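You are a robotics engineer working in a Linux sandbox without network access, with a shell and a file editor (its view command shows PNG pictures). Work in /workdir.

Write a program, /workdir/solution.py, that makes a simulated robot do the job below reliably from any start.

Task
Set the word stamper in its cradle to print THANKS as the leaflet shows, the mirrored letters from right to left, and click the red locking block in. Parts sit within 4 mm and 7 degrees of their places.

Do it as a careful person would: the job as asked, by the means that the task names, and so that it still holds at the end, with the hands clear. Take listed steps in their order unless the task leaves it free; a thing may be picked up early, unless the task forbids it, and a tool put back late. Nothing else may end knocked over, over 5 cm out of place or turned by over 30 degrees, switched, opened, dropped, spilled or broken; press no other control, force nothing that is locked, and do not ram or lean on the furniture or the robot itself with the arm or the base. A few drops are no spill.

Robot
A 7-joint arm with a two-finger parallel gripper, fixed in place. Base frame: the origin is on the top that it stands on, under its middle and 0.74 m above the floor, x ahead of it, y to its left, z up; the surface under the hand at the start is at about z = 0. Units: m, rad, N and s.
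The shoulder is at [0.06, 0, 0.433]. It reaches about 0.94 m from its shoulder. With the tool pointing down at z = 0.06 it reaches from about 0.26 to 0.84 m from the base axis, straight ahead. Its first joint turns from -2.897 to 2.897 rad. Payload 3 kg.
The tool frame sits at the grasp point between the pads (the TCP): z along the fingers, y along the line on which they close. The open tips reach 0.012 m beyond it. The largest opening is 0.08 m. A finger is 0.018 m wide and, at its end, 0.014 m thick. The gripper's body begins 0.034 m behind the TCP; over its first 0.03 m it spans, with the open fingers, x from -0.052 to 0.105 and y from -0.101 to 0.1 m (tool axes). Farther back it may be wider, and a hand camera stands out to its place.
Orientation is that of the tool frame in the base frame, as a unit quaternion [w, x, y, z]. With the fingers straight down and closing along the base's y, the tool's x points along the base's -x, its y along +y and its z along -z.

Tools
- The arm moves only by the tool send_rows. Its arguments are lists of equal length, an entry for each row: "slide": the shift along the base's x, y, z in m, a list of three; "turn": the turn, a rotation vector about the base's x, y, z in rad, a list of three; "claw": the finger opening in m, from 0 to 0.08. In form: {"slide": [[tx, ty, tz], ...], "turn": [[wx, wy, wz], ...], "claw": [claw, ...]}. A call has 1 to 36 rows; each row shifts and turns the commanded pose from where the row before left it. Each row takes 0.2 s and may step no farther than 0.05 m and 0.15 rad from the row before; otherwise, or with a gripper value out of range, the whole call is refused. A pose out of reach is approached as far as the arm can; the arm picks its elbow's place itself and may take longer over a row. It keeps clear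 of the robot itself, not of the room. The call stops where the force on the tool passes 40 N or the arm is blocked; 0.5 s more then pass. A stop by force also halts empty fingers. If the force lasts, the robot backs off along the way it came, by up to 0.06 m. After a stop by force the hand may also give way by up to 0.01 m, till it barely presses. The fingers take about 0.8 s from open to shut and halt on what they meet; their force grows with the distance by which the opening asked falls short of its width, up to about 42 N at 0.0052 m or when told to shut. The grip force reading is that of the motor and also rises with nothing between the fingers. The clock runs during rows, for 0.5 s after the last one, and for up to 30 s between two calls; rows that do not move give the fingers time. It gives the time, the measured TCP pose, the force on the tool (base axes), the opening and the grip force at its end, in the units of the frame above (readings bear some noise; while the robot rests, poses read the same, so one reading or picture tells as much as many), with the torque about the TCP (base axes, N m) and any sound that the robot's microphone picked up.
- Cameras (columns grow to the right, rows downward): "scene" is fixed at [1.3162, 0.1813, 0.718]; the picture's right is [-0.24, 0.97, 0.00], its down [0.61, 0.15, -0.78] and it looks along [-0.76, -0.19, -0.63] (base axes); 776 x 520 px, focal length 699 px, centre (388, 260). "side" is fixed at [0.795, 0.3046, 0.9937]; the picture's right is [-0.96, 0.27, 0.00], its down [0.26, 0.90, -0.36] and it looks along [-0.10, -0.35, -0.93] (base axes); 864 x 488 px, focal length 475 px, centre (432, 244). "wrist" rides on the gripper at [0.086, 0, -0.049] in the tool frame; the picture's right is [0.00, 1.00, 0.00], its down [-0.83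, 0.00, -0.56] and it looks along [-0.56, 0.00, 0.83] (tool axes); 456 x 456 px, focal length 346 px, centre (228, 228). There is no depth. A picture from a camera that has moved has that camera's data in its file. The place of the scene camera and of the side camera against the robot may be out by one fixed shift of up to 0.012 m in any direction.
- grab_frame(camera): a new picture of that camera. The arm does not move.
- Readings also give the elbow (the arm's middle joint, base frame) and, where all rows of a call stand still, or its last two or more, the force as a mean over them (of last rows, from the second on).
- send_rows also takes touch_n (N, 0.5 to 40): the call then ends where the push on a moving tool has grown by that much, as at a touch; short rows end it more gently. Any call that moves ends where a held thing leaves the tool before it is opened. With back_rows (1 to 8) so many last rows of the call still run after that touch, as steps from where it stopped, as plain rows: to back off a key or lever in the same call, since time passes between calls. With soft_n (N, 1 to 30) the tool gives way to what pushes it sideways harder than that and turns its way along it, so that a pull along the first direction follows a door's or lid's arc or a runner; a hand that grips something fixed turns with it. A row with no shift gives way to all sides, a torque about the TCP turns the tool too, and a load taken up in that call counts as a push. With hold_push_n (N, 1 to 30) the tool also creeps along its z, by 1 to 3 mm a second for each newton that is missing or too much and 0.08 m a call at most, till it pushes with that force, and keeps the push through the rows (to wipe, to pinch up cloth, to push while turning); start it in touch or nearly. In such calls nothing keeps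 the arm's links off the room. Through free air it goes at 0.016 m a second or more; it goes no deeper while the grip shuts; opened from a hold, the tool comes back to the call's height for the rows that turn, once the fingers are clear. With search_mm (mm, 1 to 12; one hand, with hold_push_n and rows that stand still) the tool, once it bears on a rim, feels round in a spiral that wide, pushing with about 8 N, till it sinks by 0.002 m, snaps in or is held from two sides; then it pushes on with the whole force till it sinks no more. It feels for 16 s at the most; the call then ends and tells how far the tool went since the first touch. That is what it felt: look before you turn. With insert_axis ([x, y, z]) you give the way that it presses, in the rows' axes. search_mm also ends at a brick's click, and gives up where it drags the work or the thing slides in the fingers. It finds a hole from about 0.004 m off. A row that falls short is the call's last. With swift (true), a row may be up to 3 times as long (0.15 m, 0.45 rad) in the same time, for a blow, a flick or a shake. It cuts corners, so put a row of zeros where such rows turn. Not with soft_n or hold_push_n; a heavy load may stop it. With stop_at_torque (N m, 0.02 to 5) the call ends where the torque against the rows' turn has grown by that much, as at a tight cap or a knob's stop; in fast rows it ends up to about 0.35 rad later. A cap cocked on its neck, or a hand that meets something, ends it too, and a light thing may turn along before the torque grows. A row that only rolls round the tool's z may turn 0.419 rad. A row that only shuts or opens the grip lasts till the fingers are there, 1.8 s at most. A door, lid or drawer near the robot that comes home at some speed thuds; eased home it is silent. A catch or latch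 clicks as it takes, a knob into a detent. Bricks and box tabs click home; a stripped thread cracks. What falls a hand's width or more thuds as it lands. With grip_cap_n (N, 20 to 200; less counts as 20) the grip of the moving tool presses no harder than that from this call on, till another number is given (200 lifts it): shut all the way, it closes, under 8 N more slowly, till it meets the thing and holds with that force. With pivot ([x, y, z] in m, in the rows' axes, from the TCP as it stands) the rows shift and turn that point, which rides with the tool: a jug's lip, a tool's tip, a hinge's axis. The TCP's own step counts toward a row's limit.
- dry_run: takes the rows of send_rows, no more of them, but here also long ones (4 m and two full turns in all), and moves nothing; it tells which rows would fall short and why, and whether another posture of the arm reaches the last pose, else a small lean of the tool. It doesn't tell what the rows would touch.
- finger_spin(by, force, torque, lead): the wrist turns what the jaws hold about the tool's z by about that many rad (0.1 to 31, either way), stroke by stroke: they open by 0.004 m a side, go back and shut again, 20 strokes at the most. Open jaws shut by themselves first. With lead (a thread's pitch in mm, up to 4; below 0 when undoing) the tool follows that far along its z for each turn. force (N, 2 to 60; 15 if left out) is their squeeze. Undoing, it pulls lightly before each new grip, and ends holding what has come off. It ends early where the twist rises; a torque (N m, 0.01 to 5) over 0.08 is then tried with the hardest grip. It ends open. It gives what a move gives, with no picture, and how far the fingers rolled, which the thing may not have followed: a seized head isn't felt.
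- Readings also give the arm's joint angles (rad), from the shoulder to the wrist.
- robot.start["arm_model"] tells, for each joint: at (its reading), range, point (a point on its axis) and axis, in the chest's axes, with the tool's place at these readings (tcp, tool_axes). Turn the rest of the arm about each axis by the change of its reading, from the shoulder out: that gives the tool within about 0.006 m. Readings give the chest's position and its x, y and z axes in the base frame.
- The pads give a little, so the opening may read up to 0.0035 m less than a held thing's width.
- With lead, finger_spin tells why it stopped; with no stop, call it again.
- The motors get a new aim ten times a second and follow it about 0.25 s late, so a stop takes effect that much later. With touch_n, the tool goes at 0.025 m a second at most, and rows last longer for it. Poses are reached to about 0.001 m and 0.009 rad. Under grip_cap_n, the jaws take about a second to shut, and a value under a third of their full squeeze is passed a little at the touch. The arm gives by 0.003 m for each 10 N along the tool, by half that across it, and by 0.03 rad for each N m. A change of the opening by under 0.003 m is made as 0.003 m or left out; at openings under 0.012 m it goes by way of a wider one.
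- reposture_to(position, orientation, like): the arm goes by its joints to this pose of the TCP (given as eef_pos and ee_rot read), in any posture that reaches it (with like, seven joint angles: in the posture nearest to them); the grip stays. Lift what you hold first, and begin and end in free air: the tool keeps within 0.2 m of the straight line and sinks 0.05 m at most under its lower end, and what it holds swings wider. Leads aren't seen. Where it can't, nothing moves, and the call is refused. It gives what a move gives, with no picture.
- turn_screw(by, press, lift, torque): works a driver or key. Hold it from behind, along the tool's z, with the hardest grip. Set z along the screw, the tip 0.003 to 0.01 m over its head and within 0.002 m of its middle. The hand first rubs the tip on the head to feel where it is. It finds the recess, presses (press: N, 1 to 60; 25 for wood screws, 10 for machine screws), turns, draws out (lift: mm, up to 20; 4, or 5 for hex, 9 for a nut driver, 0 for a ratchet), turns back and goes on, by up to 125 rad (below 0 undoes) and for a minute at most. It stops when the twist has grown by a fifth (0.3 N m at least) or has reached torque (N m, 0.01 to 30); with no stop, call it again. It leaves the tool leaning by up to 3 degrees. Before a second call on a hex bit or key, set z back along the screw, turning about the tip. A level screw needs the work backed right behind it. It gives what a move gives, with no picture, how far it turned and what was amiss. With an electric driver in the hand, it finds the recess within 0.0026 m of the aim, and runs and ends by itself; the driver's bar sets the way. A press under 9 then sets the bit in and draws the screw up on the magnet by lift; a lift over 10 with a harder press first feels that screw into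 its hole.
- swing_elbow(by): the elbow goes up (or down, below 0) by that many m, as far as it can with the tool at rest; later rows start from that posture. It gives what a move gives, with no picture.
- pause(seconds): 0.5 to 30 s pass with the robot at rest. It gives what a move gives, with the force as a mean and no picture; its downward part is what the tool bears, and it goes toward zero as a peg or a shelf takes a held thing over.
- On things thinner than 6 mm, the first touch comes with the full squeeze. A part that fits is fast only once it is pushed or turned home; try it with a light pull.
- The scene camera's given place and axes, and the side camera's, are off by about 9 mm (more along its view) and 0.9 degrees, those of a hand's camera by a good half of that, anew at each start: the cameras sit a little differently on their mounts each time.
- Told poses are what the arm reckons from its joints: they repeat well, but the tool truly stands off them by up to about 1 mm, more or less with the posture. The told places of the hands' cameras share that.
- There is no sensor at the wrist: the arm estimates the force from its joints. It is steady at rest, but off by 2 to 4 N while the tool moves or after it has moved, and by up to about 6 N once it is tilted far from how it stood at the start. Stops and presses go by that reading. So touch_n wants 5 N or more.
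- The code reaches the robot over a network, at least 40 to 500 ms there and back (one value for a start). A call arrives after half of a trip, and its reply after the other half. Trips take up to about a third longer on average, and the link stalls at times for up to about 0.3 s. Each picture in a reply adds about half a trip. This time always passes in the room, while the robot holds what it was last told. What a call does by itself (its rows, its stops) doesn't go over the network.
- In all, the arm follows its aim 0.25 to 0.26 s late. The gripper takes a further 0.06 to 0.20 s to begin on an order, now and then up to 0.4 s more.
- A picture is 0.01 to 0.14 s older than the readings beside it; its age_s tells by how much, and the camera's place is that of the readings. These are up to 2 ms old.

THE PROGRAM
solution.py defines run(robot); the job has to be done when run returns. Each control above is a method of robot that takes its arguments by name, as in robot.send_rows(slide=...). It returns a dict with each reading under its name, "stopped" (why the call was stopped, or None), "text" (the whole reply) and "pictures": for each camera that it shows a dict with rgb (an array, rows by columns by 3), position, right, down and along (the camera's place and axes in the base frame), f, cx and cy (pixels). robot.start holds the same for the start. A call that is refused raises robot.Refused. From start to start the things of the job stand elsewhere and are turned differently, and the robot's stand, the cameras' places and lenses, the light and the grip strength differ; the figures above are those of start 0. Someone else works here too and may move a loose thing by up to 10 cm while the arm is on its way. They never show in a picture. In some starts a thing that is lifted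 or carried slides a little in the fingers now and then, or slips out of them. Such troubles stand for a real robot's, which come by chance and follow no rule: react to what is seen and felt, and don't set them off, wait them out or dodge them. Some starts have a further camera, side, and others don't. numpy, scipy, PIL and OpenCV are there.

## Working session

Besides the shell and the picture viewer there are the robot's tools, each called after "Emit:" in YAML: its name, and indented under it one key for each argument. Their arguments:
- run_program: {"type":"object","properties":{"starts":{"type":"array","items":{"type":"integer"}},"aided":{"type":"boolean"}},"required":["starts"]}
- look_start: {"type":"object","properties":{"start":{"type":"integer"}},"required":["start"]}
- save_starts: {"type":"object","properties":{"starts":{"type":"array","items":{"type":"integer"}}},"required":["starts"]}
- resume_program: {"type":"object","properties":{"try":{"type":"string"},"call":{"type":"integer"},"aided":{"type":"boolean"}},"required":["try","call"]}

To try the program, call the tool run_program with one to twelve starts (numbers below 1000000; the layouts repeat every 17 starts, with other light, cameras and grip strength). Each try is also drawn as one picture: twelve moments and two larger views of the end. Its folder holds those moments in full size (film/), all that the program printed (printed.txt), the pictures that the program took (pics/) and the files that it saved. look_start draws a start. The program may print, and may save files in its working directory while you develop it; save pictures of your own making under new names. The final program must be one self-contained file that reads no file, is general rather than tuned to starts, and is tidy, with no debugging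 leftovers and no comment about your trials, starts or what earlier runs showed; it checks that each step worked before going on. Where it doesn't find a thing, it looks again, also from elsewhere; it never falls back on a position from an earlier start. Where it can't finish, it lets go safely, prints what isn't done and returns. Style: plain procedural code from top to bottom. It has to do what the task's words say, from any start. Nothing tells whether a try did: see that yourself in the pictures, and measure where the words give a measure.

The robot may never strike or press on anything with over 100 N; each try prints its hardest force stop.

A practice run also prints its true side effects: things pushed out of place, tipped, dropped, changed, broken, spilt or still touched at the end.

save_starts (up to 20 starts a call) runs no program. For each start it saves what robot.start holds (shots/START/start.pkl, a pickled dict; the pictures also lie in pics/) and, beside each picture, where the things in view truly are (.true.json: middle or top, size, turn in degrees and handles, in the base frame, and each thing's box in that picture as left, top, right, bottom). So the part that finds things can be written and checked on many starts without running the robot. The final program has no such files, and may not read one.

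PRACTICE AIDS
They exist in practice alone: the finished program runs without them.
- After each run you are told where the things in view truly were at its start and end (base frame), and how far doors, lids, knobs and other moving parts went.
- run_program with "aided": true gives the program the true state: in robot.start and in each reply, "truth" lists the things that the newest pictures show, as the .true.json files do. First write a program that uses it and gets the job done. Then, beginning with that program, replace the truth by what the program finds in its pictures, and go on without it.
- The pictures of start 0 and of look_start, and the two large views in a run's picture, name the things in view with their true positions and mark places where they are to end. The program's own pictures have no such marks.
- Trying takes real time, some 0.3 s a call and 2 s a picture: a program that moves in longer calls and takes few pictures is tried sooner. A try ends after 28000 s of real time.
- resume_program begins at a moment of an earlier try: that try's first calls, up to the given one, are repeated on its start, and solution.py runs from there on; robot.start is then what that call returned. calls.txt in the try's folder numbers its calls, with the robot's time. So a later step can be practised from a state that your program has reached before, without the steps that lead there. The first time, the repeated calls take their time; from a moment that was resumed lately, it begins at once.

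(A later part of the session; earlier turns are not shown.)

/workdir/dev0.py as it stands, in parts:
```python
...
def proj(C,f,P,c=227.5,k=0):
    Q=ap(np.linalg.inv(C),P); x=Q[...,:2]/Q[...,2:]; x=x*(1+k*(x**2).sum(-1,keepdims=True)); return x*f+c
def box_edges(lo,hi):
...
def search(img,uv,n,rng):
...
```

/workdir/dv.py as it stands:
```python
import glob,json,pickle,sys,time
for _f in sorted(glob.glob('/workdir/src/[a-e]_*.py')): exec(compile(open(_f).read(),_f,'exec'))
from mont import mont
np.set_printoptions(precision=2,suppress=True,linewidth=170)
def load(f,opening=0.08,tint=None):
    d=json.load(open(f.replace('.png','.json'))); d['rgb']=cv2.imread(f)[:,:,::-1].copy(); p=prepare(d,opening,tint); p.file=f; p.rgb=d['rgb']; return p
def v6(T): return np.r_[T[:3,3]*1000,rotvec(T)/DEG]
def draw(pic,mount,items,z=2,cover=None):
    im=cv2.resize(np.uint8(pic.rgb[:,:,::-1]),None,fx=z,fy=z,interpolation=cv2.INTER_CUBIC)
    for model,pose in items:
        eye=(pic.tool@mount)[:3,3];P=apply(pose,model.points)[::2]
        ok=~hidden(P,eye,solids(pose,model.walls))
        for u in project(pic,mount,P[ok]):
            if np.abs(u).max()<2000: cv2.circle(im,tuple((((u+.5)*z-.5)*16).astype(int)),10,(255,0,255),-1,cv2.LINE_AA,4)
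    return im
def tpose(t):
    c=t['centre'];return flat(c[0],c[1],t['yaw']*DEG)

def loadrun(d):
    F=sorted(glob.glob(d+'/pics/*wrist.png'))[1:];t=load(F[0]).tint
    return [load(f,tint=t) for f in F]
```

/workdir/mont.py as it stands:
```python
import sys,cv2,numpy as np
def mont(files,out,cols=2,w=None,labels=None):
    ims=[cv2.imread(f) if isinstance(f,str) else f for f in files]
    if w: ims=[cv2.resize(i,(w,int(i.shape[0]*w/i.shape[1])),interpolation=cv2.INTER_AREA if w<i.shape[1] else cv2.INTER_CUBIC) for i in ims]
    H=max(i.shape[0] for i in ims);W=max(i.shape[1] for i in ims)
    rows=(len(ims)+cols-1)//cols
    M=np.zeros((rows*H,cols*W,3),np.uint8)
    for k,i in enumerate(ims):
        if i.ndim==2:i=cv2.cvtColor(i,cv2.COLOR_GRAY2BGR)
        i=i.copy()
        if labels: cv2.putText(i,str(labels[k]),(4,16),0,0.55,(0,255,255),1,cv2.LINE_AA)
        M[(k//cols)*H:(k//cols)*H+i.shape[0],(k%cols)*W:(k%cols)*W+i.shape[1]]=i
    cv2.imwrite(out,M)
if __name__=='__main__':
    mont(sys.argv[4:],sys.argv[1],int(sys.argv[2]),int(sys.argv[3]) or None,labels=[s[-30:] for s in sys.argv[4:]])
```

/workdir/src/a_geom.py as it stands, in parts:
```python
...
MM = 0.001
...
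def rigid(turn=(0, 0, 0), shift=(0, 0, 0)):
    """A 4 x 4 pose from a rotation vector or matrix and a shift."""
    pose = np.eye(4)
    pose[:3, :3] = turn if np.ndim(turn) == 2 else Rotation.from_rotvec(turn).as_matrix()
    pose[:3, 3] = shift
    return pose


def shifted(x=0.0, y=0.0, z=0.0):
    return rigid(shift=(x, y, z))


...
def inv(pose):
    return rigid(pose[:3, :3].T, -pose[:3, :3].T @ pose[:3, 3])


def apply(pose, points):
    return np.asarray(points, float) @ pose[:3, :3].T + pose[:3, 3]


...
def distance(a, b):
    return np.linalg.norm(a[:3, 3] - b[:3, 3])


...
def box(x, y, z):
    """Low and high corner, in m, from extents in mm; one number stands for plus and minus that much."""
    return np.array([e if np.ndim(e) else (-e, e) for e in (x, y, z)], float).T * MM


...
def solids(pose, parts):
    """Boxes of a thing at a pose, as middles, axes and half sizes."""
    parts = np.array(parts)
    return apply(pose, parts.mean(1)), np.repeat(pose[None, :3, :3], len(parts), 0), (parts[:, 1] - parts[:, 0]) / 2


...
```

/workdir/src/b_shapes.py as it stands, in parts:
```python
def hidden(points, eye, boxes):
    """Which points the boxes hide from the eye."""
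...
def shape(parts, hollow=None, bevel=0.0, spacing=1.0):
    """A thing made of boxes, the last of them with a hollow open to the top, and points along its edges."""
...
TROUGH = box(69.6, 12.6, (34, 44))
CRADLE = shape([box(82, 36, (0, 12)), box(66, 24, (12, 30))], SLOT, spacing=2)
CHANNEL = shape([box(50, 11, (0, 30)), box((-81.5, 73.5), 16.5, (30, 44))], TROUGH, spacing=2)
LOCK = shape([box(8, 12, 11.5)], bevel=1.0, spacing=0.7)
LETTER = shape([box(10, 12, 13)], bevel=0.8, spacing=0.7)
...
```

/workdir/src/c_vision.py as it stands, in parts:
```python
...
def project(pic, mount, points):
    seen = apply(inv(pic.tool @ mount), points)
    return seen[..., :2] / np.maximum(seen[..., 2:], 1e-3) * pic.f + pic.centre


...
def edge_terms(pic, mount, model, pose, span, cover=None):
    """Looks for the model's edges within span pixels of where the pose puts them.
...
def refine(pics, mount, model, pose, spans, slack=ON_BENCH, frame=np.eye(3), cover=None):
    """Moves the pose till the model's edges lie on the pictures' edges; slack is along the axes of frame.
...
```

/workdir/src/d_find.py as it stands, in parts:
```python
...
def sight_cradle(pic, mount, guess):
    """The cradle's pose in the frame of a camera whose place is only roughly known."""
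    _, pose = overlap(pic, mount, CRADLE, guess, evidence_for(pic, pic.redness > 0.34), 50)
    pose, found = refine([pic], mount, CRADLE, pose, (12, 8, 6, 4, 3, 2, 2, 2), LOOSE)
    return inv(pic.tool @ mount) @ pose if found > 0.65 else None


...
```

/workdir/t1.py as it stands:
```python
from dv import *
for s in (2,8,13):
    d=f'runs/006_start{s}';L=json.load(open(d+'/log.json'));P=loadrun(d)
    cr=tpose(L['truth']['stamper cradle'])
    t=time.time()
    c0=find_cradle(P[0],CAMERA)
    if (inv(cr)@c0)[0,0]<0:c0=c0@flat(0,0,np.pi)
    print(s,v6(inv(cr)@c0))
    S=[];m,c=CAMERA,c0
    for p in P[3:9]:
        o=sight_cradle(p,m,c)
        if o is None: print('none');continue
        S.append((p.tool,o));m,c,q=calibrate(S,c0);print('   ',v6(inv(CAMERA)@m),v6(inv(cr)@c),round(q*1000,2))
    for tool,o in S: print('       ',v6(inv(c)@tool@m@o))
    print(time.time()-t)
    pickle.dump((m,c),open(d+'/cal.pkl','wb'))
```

```bash
cd /workdir; cat > t3.py <<'E'
from dv import *
import dev0, meas
# per-edge mean offsets of the cradle after free per-view fits, and shared lens terms
from scipy.optimize import least_squares
V=[]
for s in (2,8,13):
    d=f'runs/006_start{s}';P=loadrun(d);m,c=pickle.load(open(d+'/cal.pkl','rb'))
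    for p in P[3:9]: V.append((s,p,m,c,p.tool@m@sight_cradle(p,m,c)))
names='pz bx by bz sx sy py z0 fz'.split();x0=np.array([12,66,24,30,51.5,12,36,0,12])*1e-3
def edges(x):
    pz,bx,by,bz,sx,sy,py,z0,fz=x
    return np.array(dev0.box_edges((-.082,-py,z0),(.082,py,pz))+dev0.box_edges((-bx,-by,pz),(bx,by,bz))+dev0.box_edges((-sx,-sy,fz),(sx,sy,bz)))
E0=edges(x0);obs=[]
for s,p,m,c,o in V:
    ei=[];fr=[]
    for i,(a,b) in enumerate(E0):
        n=max(2,int(np.linalg.norm(a-b)/0.003)); ei+=[i]*n; fr+=list(np.linspace(.1,.9,n))
    ei=np.array(ei);fr=np.array(fr)[:,None];X=E0[ei,0]*(1-fr)+E0[ei,1]*fr
    uv=project(p,m,apply(o,X));t=project(p,m,apply(o,E0[ei,1]))-project(p,m,apply(o,E0[ei,0]));t/=np.linalg.norm(t,axis=1)[:,None];n=np.stack([t[:,1],-t[:,0]],1)
    ok=~hidden(apply(o,X),(p.tool@m)[:3,3],solids(o,CRADLE.walls))&(uv>5).all(1)&(uv<450).all(1)
    dd,g=dev0.search(p.lab,uv,n,2);ok&=g>3
    obs.append((ei[ok],fr[ok],(uv+dd[:,None]*n)[ok],n[ok]))
for free in (0,1):
    def res(x):
        E=edges(x0+x[:9]);r=[]
        for k,((s,p,m,c,o),(ei,fr,mm,n)) in enumerate(zip(V,obs)):
            j=11+12*(k//6);w=x[j:j+12]
            X=apply(c@rigid(w[3:6],w[:3]),E[ei,0]*(1-fr)+E[ei,1]*fr)
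            r.append(((dev0.proj(p.tool@m@rigid(w[9:],w[6:9]),p.f*(1+x[9]*free),X,k=x[10]*free)-mm)*n).sum(1))
        return np.concatenate(r)
    r=least_squares(res,np.zeros(47),loss='cauchy',f_scale=.5,x_scale=1e-3)
    print(dict(zip(names,np.round((x0+r.x[:9])*1000,2).tolist())),r.x[9:11]*1000,np.median(abs(r.fun)));print(r.x[11:].reshape(3,12)*1000)
E
python3 t3.py
```

```text
{'pz': -306.12, 'bx': 65.96, 'by': 23.91, 'bz': -287.99, 'sx': 51.33, 'sy': 12.03, 'py': 35.92, 'z0': -315.59, 'fz': -305.15} [0. 0.] 0.30414757805391845
[[ -0.46  -2.   317.67   6.68  -1.56  -8.94   0.5   -0.05   0.61   0.44  -2.38   8.91]
 [  1.51  -2.54 318.17   8.69   4.85  22.44  -1.35   0.54   0.2    2.19   6.41 -22.14]
 [  0.42  -2.4  318.31   8.06   1.58  -4.8    0.96   0.64   0.16   2.5   -5.19   3.86]]
{'pz': -426.43, 'bx': 65.87, 'by': 23.86, 'bz': -408.38, 'sx': 51.24, 'sy': 11.99, 'py': 35.86, 'z0': -435.95, 'fz': -425.51} [ -6.   -15.21] 0.3042064899419269
[[ -0.96  -2.68 438.12   6.43  -2.26  -9.05   0.7    0.08   2.11   1.1   -3.44   9.06]
 [  1.93  -3.4  438.59   8.3    4.45  22.24  -1.37   0.58   1.8    2.39   6.57 -21.87]
 [  0.45  -3.25 438.73   7.78   1.23  -4.72   0.9    0.56   1.78   2.07  -4.93   3.85]]
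```

```bash
cd /workdir; sed -i 's/CRADLE = shape(\[box(82, 36, (0, 12))/CRADLE = shape([box(82, 36, (2, 12))/' src/b_shapes.py; python3 t1.py | grep -v '^    \[' ; cat > t4.py <<'E'
from dv import *
rect={}
D={'L':[],'K':[]}
for s in (2,8,13):
    d=f'runs/006_start{s}';P=loadrun(d);m,c=pickle.load(open(d+'/cal.pkl','rb'));L=json.load(open(d+'/log.json'))
    for n,t in L['truth'].items():
        if 'block' not in n: continue
        lock='lock' in n
        o=tpose(t)@(rigid((0,np.pi/2,0),(0,0,.008)) if lock else shifted(z=.013))
        pics=[p for p in P if (lambda u,e:(abs(u-228)<[190,150]).all() and e<0.23)(project(p,m,o[:3,3]),distance(p.tool@m,o))]
        for p in pics:
            M=LOCK if lock else LETTER
            oo,q=refine([p],m,M,o,(6,4,3,2,2))
            D['K' if lock else 'L'].append((p,m,oo))
            eye=(p.tool@m)[:3,3]-oo[:3,3];ang=np.degrees(np.arccos(eye[2]/np.linalg.norm(eye)))
            if lock: print(n,v6(inv(o)@oo),round(q,2),round(ang))
            elif ang<9 and distance(p.tool@m,o)<0.19:
                g=np.stack(np.meshgrid(np.linspace(-12,12,241),np.linspace(14,-14,281)),-1)*MM
                X=np.concatenate([g,np.full(g.shape[:2]+(1,),0.014)],-1)
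                rect.setdefault(n,[]).append(cv2.remap(p.rgb,project(p,m,apply(oo,X)).astype('f4'),None,cv2.INTER_CUBIC)[...,::-1])
for key,dims0 in (('L',[10,12,26]),('K',[8,12,11.5*2])):
  for bev in (0.4,0.8,1.2):
    dims=np.array(dims0,float)
    for it in range(4):
        N=np.zeros((3,3));b=np.zeros(3);res=[]
        def mk(d):
            return shape([box(d[0],d[1],(-13,d[2]-13))],bevel=bev,spacing=.7) if key=='L' else shape([box((8-2*d[0],8),d[1],d[2]/2)],bevel=bev,spacing=.7)
        M=mk(dims)
        for p,m,o in D[key]:
            o,q=refine([p],m,M,o,(2,2))
            if q<.7: continue
            off,w,J,_=edge_terms(p,m,M,o,2)
            own=J[:,:3];pts=np.cross(own,J[:,3:])/ (own**2).sum(1)[:,None]
            # recover the points by matching moment
            mom=np.cross(M.points[None],own[:,None]);idx=np.argmin(np.linalg.norm(mom-J[:,None,3:],axis=2)+1e3*np.abs(np.einsum('mi,ni->nm',M.tangents,own))*1e-3,1)
            f=M.faces[idx].sum(1)
            A=own*f*MM
            if key=='L':A[:,2]=own[:,2]*(f[:,2]>0)*MM
            else:A[:,2]/=2;A[:,0]=-2*own[:,0]*(f[:,0]<0)*MM
            R=o[:3,:3];B=np.c_[own@R.T[:,:2],J[:,3:]@R.T[:,2]]
            ww=np.sqrt(w/(1+(off/.5)**2))[:,None];A=A*ww;B=B*ww;y=off*ww[:,0]
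            A=A-B@np.linalg.lstsq(B,A,rcond=None)[0];N+=A.T@A;b+=A.T@y;res.append(np.median(abs(off)))
        dims+=np.linalg.solve(N,b)
    print(key,bev,dims,np.mean(res).round(3),len(res))
print({k:len(v) for k,v in rect.items()})
pickle.dump(rect,open('rect.pkl','wb'))
mont([np.mean(v,0).astype('u1') for k,v in sorted(rect.items())],'v/a.png',5,340)
E
python3 t4.py
```

```text
2 [-11.95 -12.71   0.     0.     0.     0.06]
        [ 0.24  0.11 -0.02  0.79  0.18 -0.12]
        [0.01 0.26 0.24 0.62 0.09 0.01]
        [-0.02 -0.2  -0.36 -0.13 -0.18  0.14]
        [ 0.07  0.16 -0.2   0.03 -0.01  0.09]
        [ 0.05  0.21  0.3   0.53 -0.32 -0.02]
        [-0.22 -0.09  0.14  0.12 -0.15  0.03]
0.4183976650238037
8 [-8.45  3.36  0.    0.    0.    0.01]
        [-0.18  0.39  0.12  1.44  0.05  0.03]
        [ 0.2   0.16 -0.18 -0.17  0.02 -0.04]
        [ 0.16 -0.42 -0.06 -0.27  0.05 -0.02]
        [ 0.2   0.3  -0.08  0.52 -0.11 -0.04]
        [-0.35  0.23 -0.08  0.99 -0.46  0.05]
        [-0.14 -0.15 -0.14 -0.1  -0.04  0.08]
0.3951385021209717
13 [ 2.42 -3.47  0.    0.    0.    0.06]
        [-0.11 -0.15  0.27  0.14  0.06 -0.02]
        [ 0.3   0.19  0.06 -0.09 -0.11 -0.01]
        [ 0.1  -0.8  -0.34 -0.36  0.09 -0.04]
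        [-0.03  0.24  0.03  0.53  0.   -0.03]
        [-0.07  0.26 -0.01  0.62 -0.38  0.04]
        [-0.19  0.23 -0.07  0.32 -0.07  0.03]
0.3889186382293701
letter t block [-0.   -0.93 -1.15 -7.26  0.    0.  ] 0.49 27
letter t block [-0.04 -0.55  3.35 -0.19 -0.    0.  ] 0.67 41
letter t block [-0.   -0.4   2.71  1.74  0.   -0.  ] 0.45 34
letter t block [-0.    1.22  1.65  3.36 -0.   -0.  ] 0.43 38
letter t block [-0.01  1.04  2.02  0.32  0.    0.  ] 0.45 37
letter h block [ 0.   -0.29 -0.73  2.29  0.    0.  ] 0.56 32
letter h block [ 0.03 -0.61 -0.8   1.19  0.   -0.  ] 0.66 20
letter a block [ 0.01  0.39 -2.48 -0.28  0.    0.  ] 0.44 33
letter n block [-0.02 -0.34 -1.5   3.2   0.    0.  ] 0.47 33
letter n block [-0.01  0.11  1.75  1.12  0.   -0.  ] 0.51 31
letter k block [ 0.02 -1.7  -0.66 -0.55  0.   -0.  ] 0.49 15
letter k block [ 0.03  0.29  0.44 -0.66  0.    0.  ] 0.57 3
letter k block [ 0.01 -2.43  1.4   2.25  0.    0.  ] 0.55 49
letter s block [ 0.01  1.08 -1.09 -3.45  0.   -0.  ] 0.51 41
letter s block [ 0.01 -0.45 -0.63 -1.56  0.    0.  ] 0.51 24
letter s block [ 0.01 -0.43 -0.33 -4.07  0.    0.  ] 0.53 24
letter y block [-0.02  1.76 -1.02 -0.56  0.   -0.  ] 0.62 29
letter y block [-0.    0.32 -0.98 -6.96  0.    0.  ] 0.54 33
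letter r block [-0.01 -1.74  2.12 -0.49 -0.    0.  ] 0.49 48
letter r block [-0.02 -0.54  1.99 -0.67 -0.    0.  ] 0.74 33
letter r block [-0.02 -0.58  2.   -0.69 -0.    0.  ] 0.52 41
letter r block [ 0.01  0.67  2.96  0.79  0.   -0.  ] 0.57 49
letter e block [ 0.02  0.37  0.82  3.07 -0.    0.  ] 0.67 48
letter t block [-0.01 -0.67  0.84  1.65  0.   -0.  ] 0.45 28
letter t block [ 0.02  4.18  0.41  4.03 -0.   -0.  ] 0.64 33
letter h block [ 0.04 -1.06 -2.28 -0.59  0.    0.  ] 0.59 32
letter h block [ 0.01 -0.66 -0.82 -1.75 -0.    0.  ] 0.63 24
letter a block [-0.   -0.36 -2.25  0.28  0.   -0.  ] 0.47 32
letter a block [ 0.01  0.04 -0.55  4.68 -0.    0.  ] 0.56 45
letter n block [ 0.03 -0.62 -0.37  0.02 -0.    0.  ] 0.44 1
letter k block [ 0.03 -1.   -0.24 -0.76 -0.    0.  ] 0.4 1
letter s block [ 0.    0.88  0.55 -2.09 -0.    0.  ] 0.57 21
letter s block [-0.    0.3  -1.84 -2.1   0.   -0.  ] 0.55 18
letter s block [-0.01  0.53  1.46 -1.6  -0.   -0.  ] 0.67 33
letter s block [ 0.    0.58  1.15  1.48  0.   -0.  ] 0.63 20
letter s block [ 0.    2.71 -2.33 -4.24 -0.   -0.  ] 0.6 12
letter s block [ 0.    0.02 -2.42  0.26  0.    0.  ] 0.55 32
locking block [ 0.06 -1.15  0.13  0.34  0.   -0.  ] 0.95 33
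letter y block [ 0.02  1.17 -0.23 -2.    0.   -0.  ] 0.59 37
letter y block [ 0.    0.41 -1.68 -0.53 -0.   -0.  ] 0.55 32
letter r block [-0.   -0.81  1.37  0.09 -0.    0.  ] 0.53 32
letter e block [ 0.02  0.59 -0.67  5.27 -0.    0.  ] 0.68 48
letter t block [ 0.02  1.12  0.42 -6.79  0.   -0.  ] 0.47 39
letter t block [ 0.03  0.46 -0.13 -0.12  0.    0.  ] 0.48 1
letter h block [ 0.03 -0.1  -1.35  1.02  0.    0.  ] 0.65 30
letter h block [ 0.01 -0.05  2.01 -0.47 -0.    0.  ] 0.53 22
letter a block [-0.01 -0.43  1.41 -0.21 -0.   -0.  ] 0.46 30
letter n block [ 0.03 -0.4   2.35  0.27 -0.   -0.  ] 0.59 30
letter n block [ 0.03 -3.31 -1.14  2.67  0.   -0.  ] 0.66 18
letter k block [ 0.04  0.54  0.05 -0.19  0.   -0.  ] 0.43 2
letter k block [ 0.02  0.86  1.48 -2.23 -0.   -0.  ] 0.59 21
letter s block [ 0.03  2.94 -2.43 -3.22  0.    0.  ] 0.69 20
letter s block [-0.   -0.4   0.52  1.23 -0.   -0.  ] 0.5 33
letter s block [ 0.01  0.15 -3.09  0.72 -0.   -0.  ] 0.63 41
letter s block [ 0.02  2.33 -2.63  1.02 -0.    0.  ] 0.57 22
letter s block [-0.    0.31 -1.52 -4.53  0.   -0.  ] 0.53 33
letter s block [ 0.03  0.46 -0.96 -0.28 -0.    0.  ] 0.53 2
locking block [-0.    0.38 -0.44  0.35 -0.    0.  ] 0.92 23
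locking block [ 0.03 -0.66 -0.27  0.19 -0.    0.  ] 0.98 30
letter y block [-0.04 -0.62 -2.6  -2.42 -0.   -0.  ] 0.62 17
letter y block [ 0.03  0.21 -1.22 -1.94  0.   -0.  ] 0.55 32
letter y block [-0.02 -0.65 -2.    0.36  0.    0.  ] 0.61 30
letter r block [-0.01  0.31  2.1   0.85 -0.    0.  ] 0.58 30
letter r block [-0.01  1.44  2.36 -0.93  0.   -0.  ] 0.55 45
letter e block [ 0.02  0.45  1.09 -0.29 -0.   -0.  ] 0.63 45Traceback (most recent call last):
  File "/workdir/t4.py", line 43, in <module>
    dims+=np.linalg.solve(N,b)
          ~~~~~~~~~~~~~~~^^^^^
    r = gufunc(a, b, signature=signature)
    raise LinAlgError("Singular matrix")
numpy.linalg.LinAlgError: Singular matrix
```

View /workdir/v/a.png

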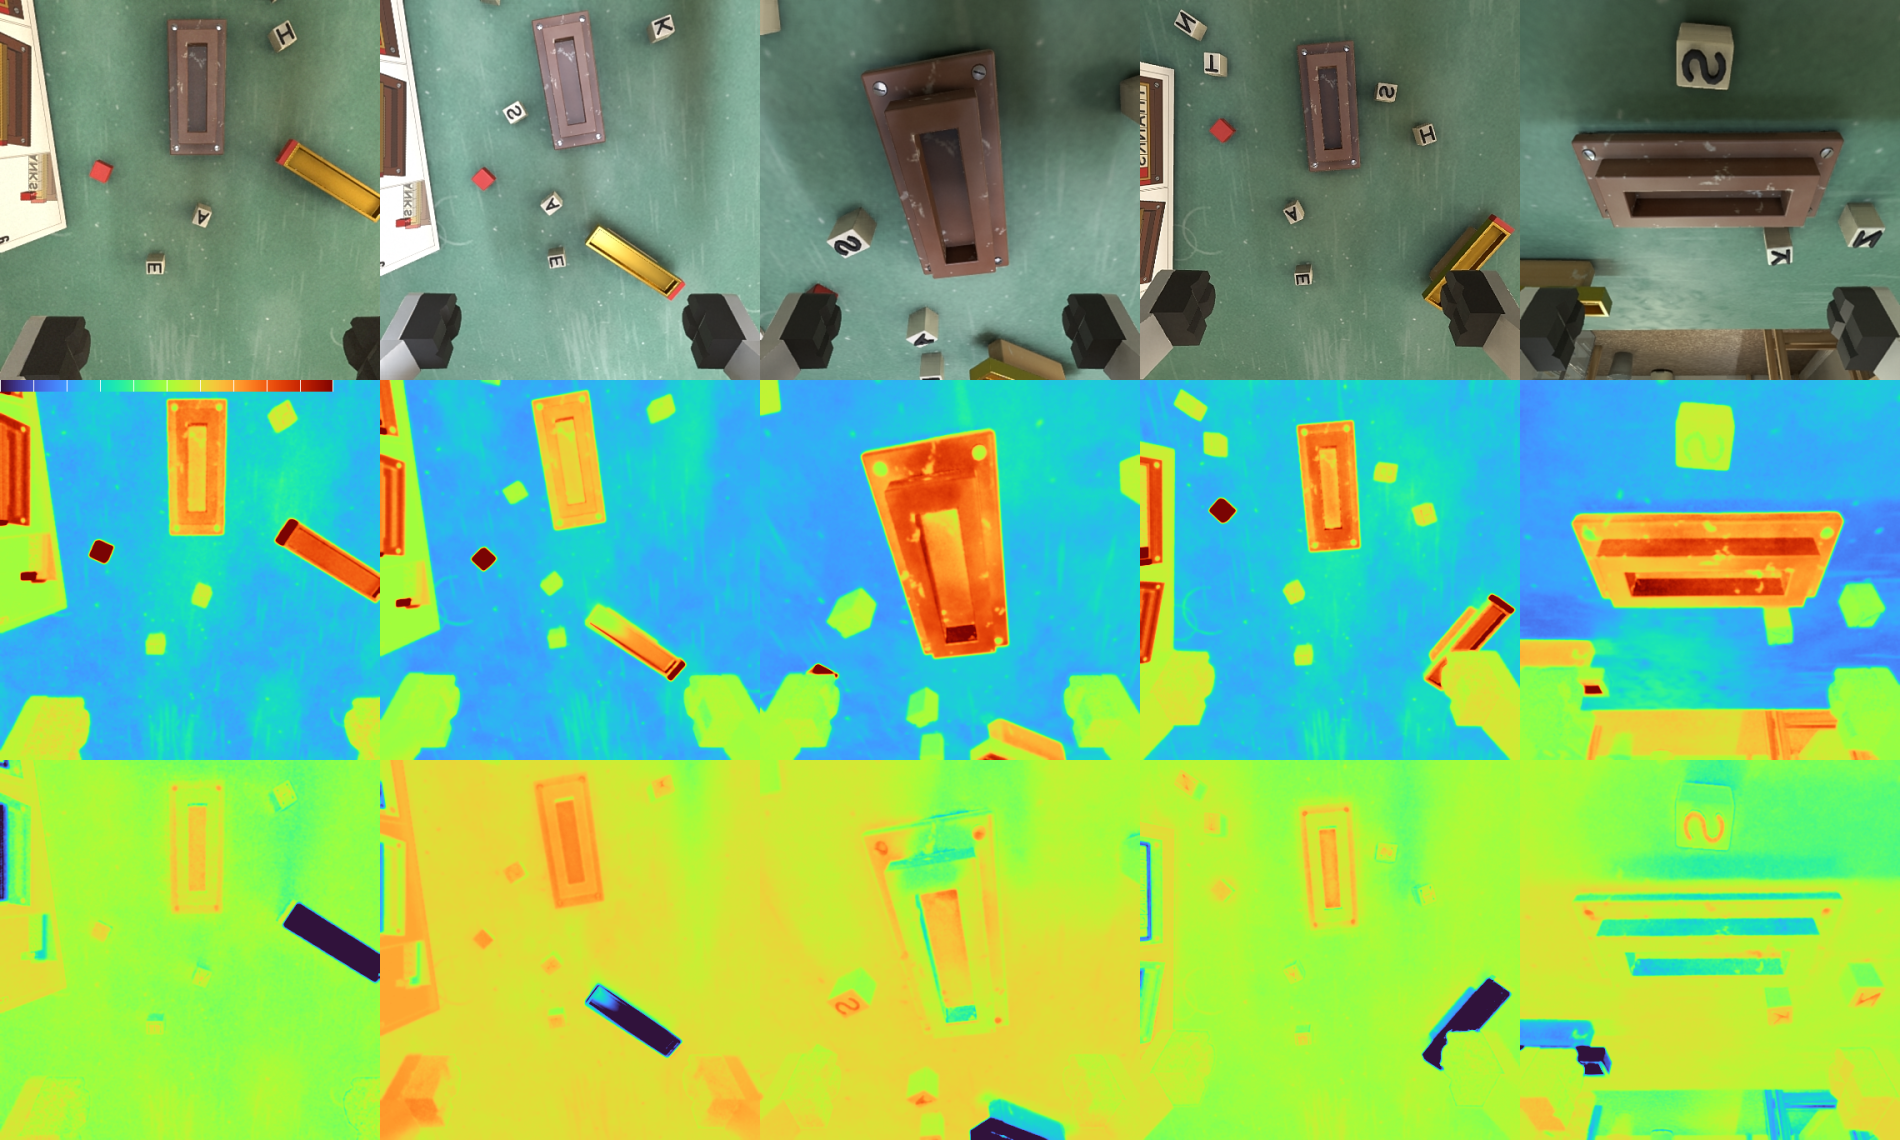

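```bash
cd /workdir && ls -la . src runs && cat src/a_geom.py src/b_shapes.py
```

```text
.:
total 80
drwxr-xr-x  8 agent agent 4096 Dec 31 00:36 .
drwxr-xr-x 22 root  root  4096 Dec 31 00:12 ..
-rw-r--r--  1 agent agent 1591 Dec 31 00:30 base0.py
-rw-r--r--  1 agent agent 3364 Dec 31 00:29 collect.py
-rw-r--r--  1 agent agent 1988 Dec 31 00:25 dev0.py
-rw-r--r--  1 agent agent 1106 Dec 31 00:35 dv.py
-rw-r--r--  1 agent agent 3657 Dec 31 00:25 meas.py
-rw-r--r--  1 agent agent  867 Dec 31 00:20 mont.py
drwxr-xr-x  2 agent agent 4096 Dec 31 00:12 pics
drwxr-xr-x 11 agent agent 4096 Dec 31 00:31 runs
drwxr-xr-x 18 agent agent 4096 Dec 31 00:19 shots
-rw-r--r--  1 agent agent 6798 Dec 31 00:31 solution.py
drwxr-xr-x  2 agent agent 4096 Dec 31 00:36 src
drwxr-xr-x  3 agent agent 4096 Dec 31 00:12 start0
-rw-r--r--  1 agent agent  640 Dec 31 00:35 t1.py
-rw-r--r--  1 agent agent 1053 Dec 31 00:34 t2.py
-rw-r--r--  1 agent agent 1837 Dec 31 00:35 t3.py
-rw-r--r--  1 agent agent 2645 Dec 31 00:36 t4.py
drwxr-xr-x  2 agent agent 4096 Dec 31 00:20 v

runs:
total 44
drwxr-xr-x 11 agent agent 4096 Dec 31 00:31 .
drwxr-xr-x  8 agent agent 4096 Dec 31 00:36 ..
drwxr-xr-x  3 agent agent 4096 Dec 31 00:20 002_start3
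drwxr-xr-x  4 agent agent 4096 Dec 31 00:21 003_start3
drwxr-xr-x  4 agent agent 4096 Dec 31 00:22 004_start3
drwxr-xr-x  4 agent agent 4096 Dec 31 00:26 005_start3
drwxr-xr-x  4 agent agent 4096 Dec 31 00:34 006_start13
drwxr-xr-x  4 agent agent 4096 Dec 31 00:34 006_start2
drwxr-xr-x  4 agent agent 4096 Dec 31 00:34 006_start8
drwxr-xr-x  4 agent agent 4096 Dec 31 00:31 007_start2
drwxr-xr-x  4 agent agent 4096 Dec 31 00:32 008_start2

src:
total 28
drwxr-xr-x 2 agent agent 4096 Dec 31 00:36 .
drwxr-xr-x 8 agent agent 4096 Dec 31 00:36 ..
-rw-r--r-- 1 agent agent 2568 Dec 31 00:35 a_geom.py
-rw-r--r-- 1 agent agent 2731 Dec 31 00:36 b_shapes.py
-rw-r--r-- 1 agent agent 8028 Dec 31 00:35 c_vision.py
-rw-r--r-- 1 agent agent 1950 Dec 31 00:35 d_find.py
import itertools
from types import SimpleNamespace

import cv2
import numpy as np
from scipy.optimize import least_squares
from scipy.spatial.transform import Rotation

MM = 0.001
DEG = np.pi / 180
UP = np.array([0.0, 0.0, 1.0])


# ---------------------------------------------------------------- geometry

def rigid(turn=(0, 0, 0), shift=(0, 0, 0)):
    """A 4 x 4 pose from a rotation vector or matrix and a shift."""
    pose = np.eye(4)
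    pose[:3, :3] = turn if np.ndim(turn) == 2 else Rotation.from_rotvec(turn).as_matrix()
    pose[:3, 3] = shift
    return pose


def shifted(x=0.0, y=0.0, z=0.0):
    return rigid(shift=(x, y, z))


def flat(x, y, yaw, z=0.0):
    return rigid((0, 0, yaw), (x, y, z))


def inv(pose):
    return rigid(pose[:3, :3].T, -pose[:3, :3].T @ pose[:3, 3])


def apply(pose, points):
    return np.asarray(points, float) @ pose[:3, :3].T + pose[:3, 3]


def rotvec(pose):
    return Rotation.from_matrix(pose[:3, :3]).as_rotvec()


def angle_between(a, b):
    return np.linalg.norm(rotvec(inv(a) @ b))


def distance(a, b):
    return np.linalg.norm(a[:3, 3] - b[:3, 3])


def heading(pose):
    return np.arctan2(pose[1, 0], pose[0, 0])


def wrap(angle, middle=0.0):
    return (angle - middle + np.pi) % (2 * np.pi) - np.pi + middle


def box(x, y, z):
    """Low and high corner, in m, from extents in mm; one number stands for plus and minus that much."""
    return np.array([e if np.ndim(e) else (-e, e) for e in (x, y, z)], float).T * MM


def corners(part):
    return np.array(list(itertools.product(*part.T)))


def solids(pose, parts):
    """Boxes of a thing at a pose, as middles, axes and half sizes."""
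    parts = np.array(parts)
    return apply(pose, parts.mean(1)), np.repeat(pose[None, :3, :3], len(parts), 0), (parts[:, 1] - parts[:, 0]) / 2


def joined(groups):
    return tuple(np.concatenate(column) for column in zip(*groups))


def gap(first, second):
    """The least clearance between two sets of boxes, by separating axes; below 0 they overlap."""
    (c1, r1, h1), (c2, r2, h2) = first, second
    i, j = np.indices((len(c1), len(c2))).reshape(2, -1)
    a, b = r1[i].transpose(0, 2, 1), r2[j].transpose(0, 2, 1)
    axes = np.concatenate([a, b, np.cross(a[:, :, None], b[:, None]).reshape(-1, 9, 3)], 1)
    length = np.linalg.norm(axes, axis=2)
    apart = (np.abs(axes @ (c2[j] - c1[i])[:, :, None]) - np.abs(axes @ r1[i]) @ h1[i][:, :, None]
             - np.abs(axes @ r2[j]) @ h2[j][:, :, None])[:, :, 0]
    return np.where(length > 1e-3, apart / np.maximum(length, 1e-3), -1).max(1).min()


def hidden(points, eye, boxes):
    """Which points the boxes hide from the eye."""
    middle, axes, half = boxes
    start = np.einsum("nmi,mij->nmj", points[:, None] - middle, axes)
    ray = np.einsum("mi,mij->mj", eye - middle, axes) - start + 1e-12
    one, other = (0.05 * MM - half - start) / ray, (half - 0.05 * MM - start) / ray
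    near, far = np.minimum(one, other).max(2), np.maximum(one, other).min(2)
    return ((near < far) & (far > 0) & (near < 1)).any(1)


# ---------------------------------------------------------------- the things and the hand

def shape(parts, hollow=None, bevel=0.0, spacing=1.0):
    """A thing made of boxes, the last of them with a hollow open to the top, and points along its edges."""
    rows = []
    for part in parts + ([] if hollow is None else [hollow]):
        for along, sides in itertools.product(range(3), itertools.product((0, 1), repeat=2)):
            across = [axis for axis in range(3) if axis != along]
            faces = np.eye(3)[across] * (2 * np.array(sides) - 1)[:, None] * (part is not hollow)
            for step in np.arange(part[0, along] + 1.5 * MM, part[1, along] - 1.4 * MM, spacing * MM):
                point = np.full(3, step)
                point[across] = part[sides, across]
                rows.append((point, np.eye(3)[along], faces))
    walls = list(parts)
    if hollow is not None:
        whole = walls.pop()
        for axis, side in ((0, 0), (0, 1), (1, 0), (1, 1), (2, 0)):
            wall = whole.copy()
            wall[1 - side, axis] = hollow[side, axis]
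            if wall[1, axis] > wall[0, axis]:
                walls.append(wall)
    points, tangents, faces = map(np.array, zip(*rows))
    return SimpleNamespace(parts=parts, walls=walls, points=points, tangents=tangents, faces=faces, bevel=bevel * MM)


SLOT = box(51.5, 12, (12, 30))
TROUGH = box(69.6, 12.6, (34, 44))
CRADLE = shape([box(82, 36, (2, 12)), box(66, 24, (12, 30))], SLOT, spacing=2)
CHANNEL = shape([box(50, 11, (0, 30)), box((-81.5, 73.5), 16.5, (30, 44))], TROUGH, spacing=2)
LOCK = shape([box(8, 12, 11.5)], bevel=1.0, spacing=0.7)
LETTER = shape([box(10, 12, 13)], bevel=0.8, spacing=0.7)

DOWN = rigid((0, np.pi, 0))
CAMERA = rigid((0, -0.5979, 0), (0.086, 0, -0.049)) @ flat(0, 0, np.pi / 2)
HAND = [box(30, 104, (-120, -35)), box((-55, -30), 25, (-88, -45)), box((70, 108), 18, (-90, -48)),
        box((30, 80), 8, (-100, -75)), box(50, 50, (-270, -110)), box(75, 75, (-165, -115))]


def fingers(opening):
    inner = opening / 2 / MM
    return [box(x, sorted((side * (inner + near), side * (inner + far))), z) for side in (-1, 1)
            for x, near, far, z in ((9.3, 0, 14.5, (-8, 12)), (10, 4, 21, (-16, -8)), (11, 6, 28, (-36, -16)))]
```

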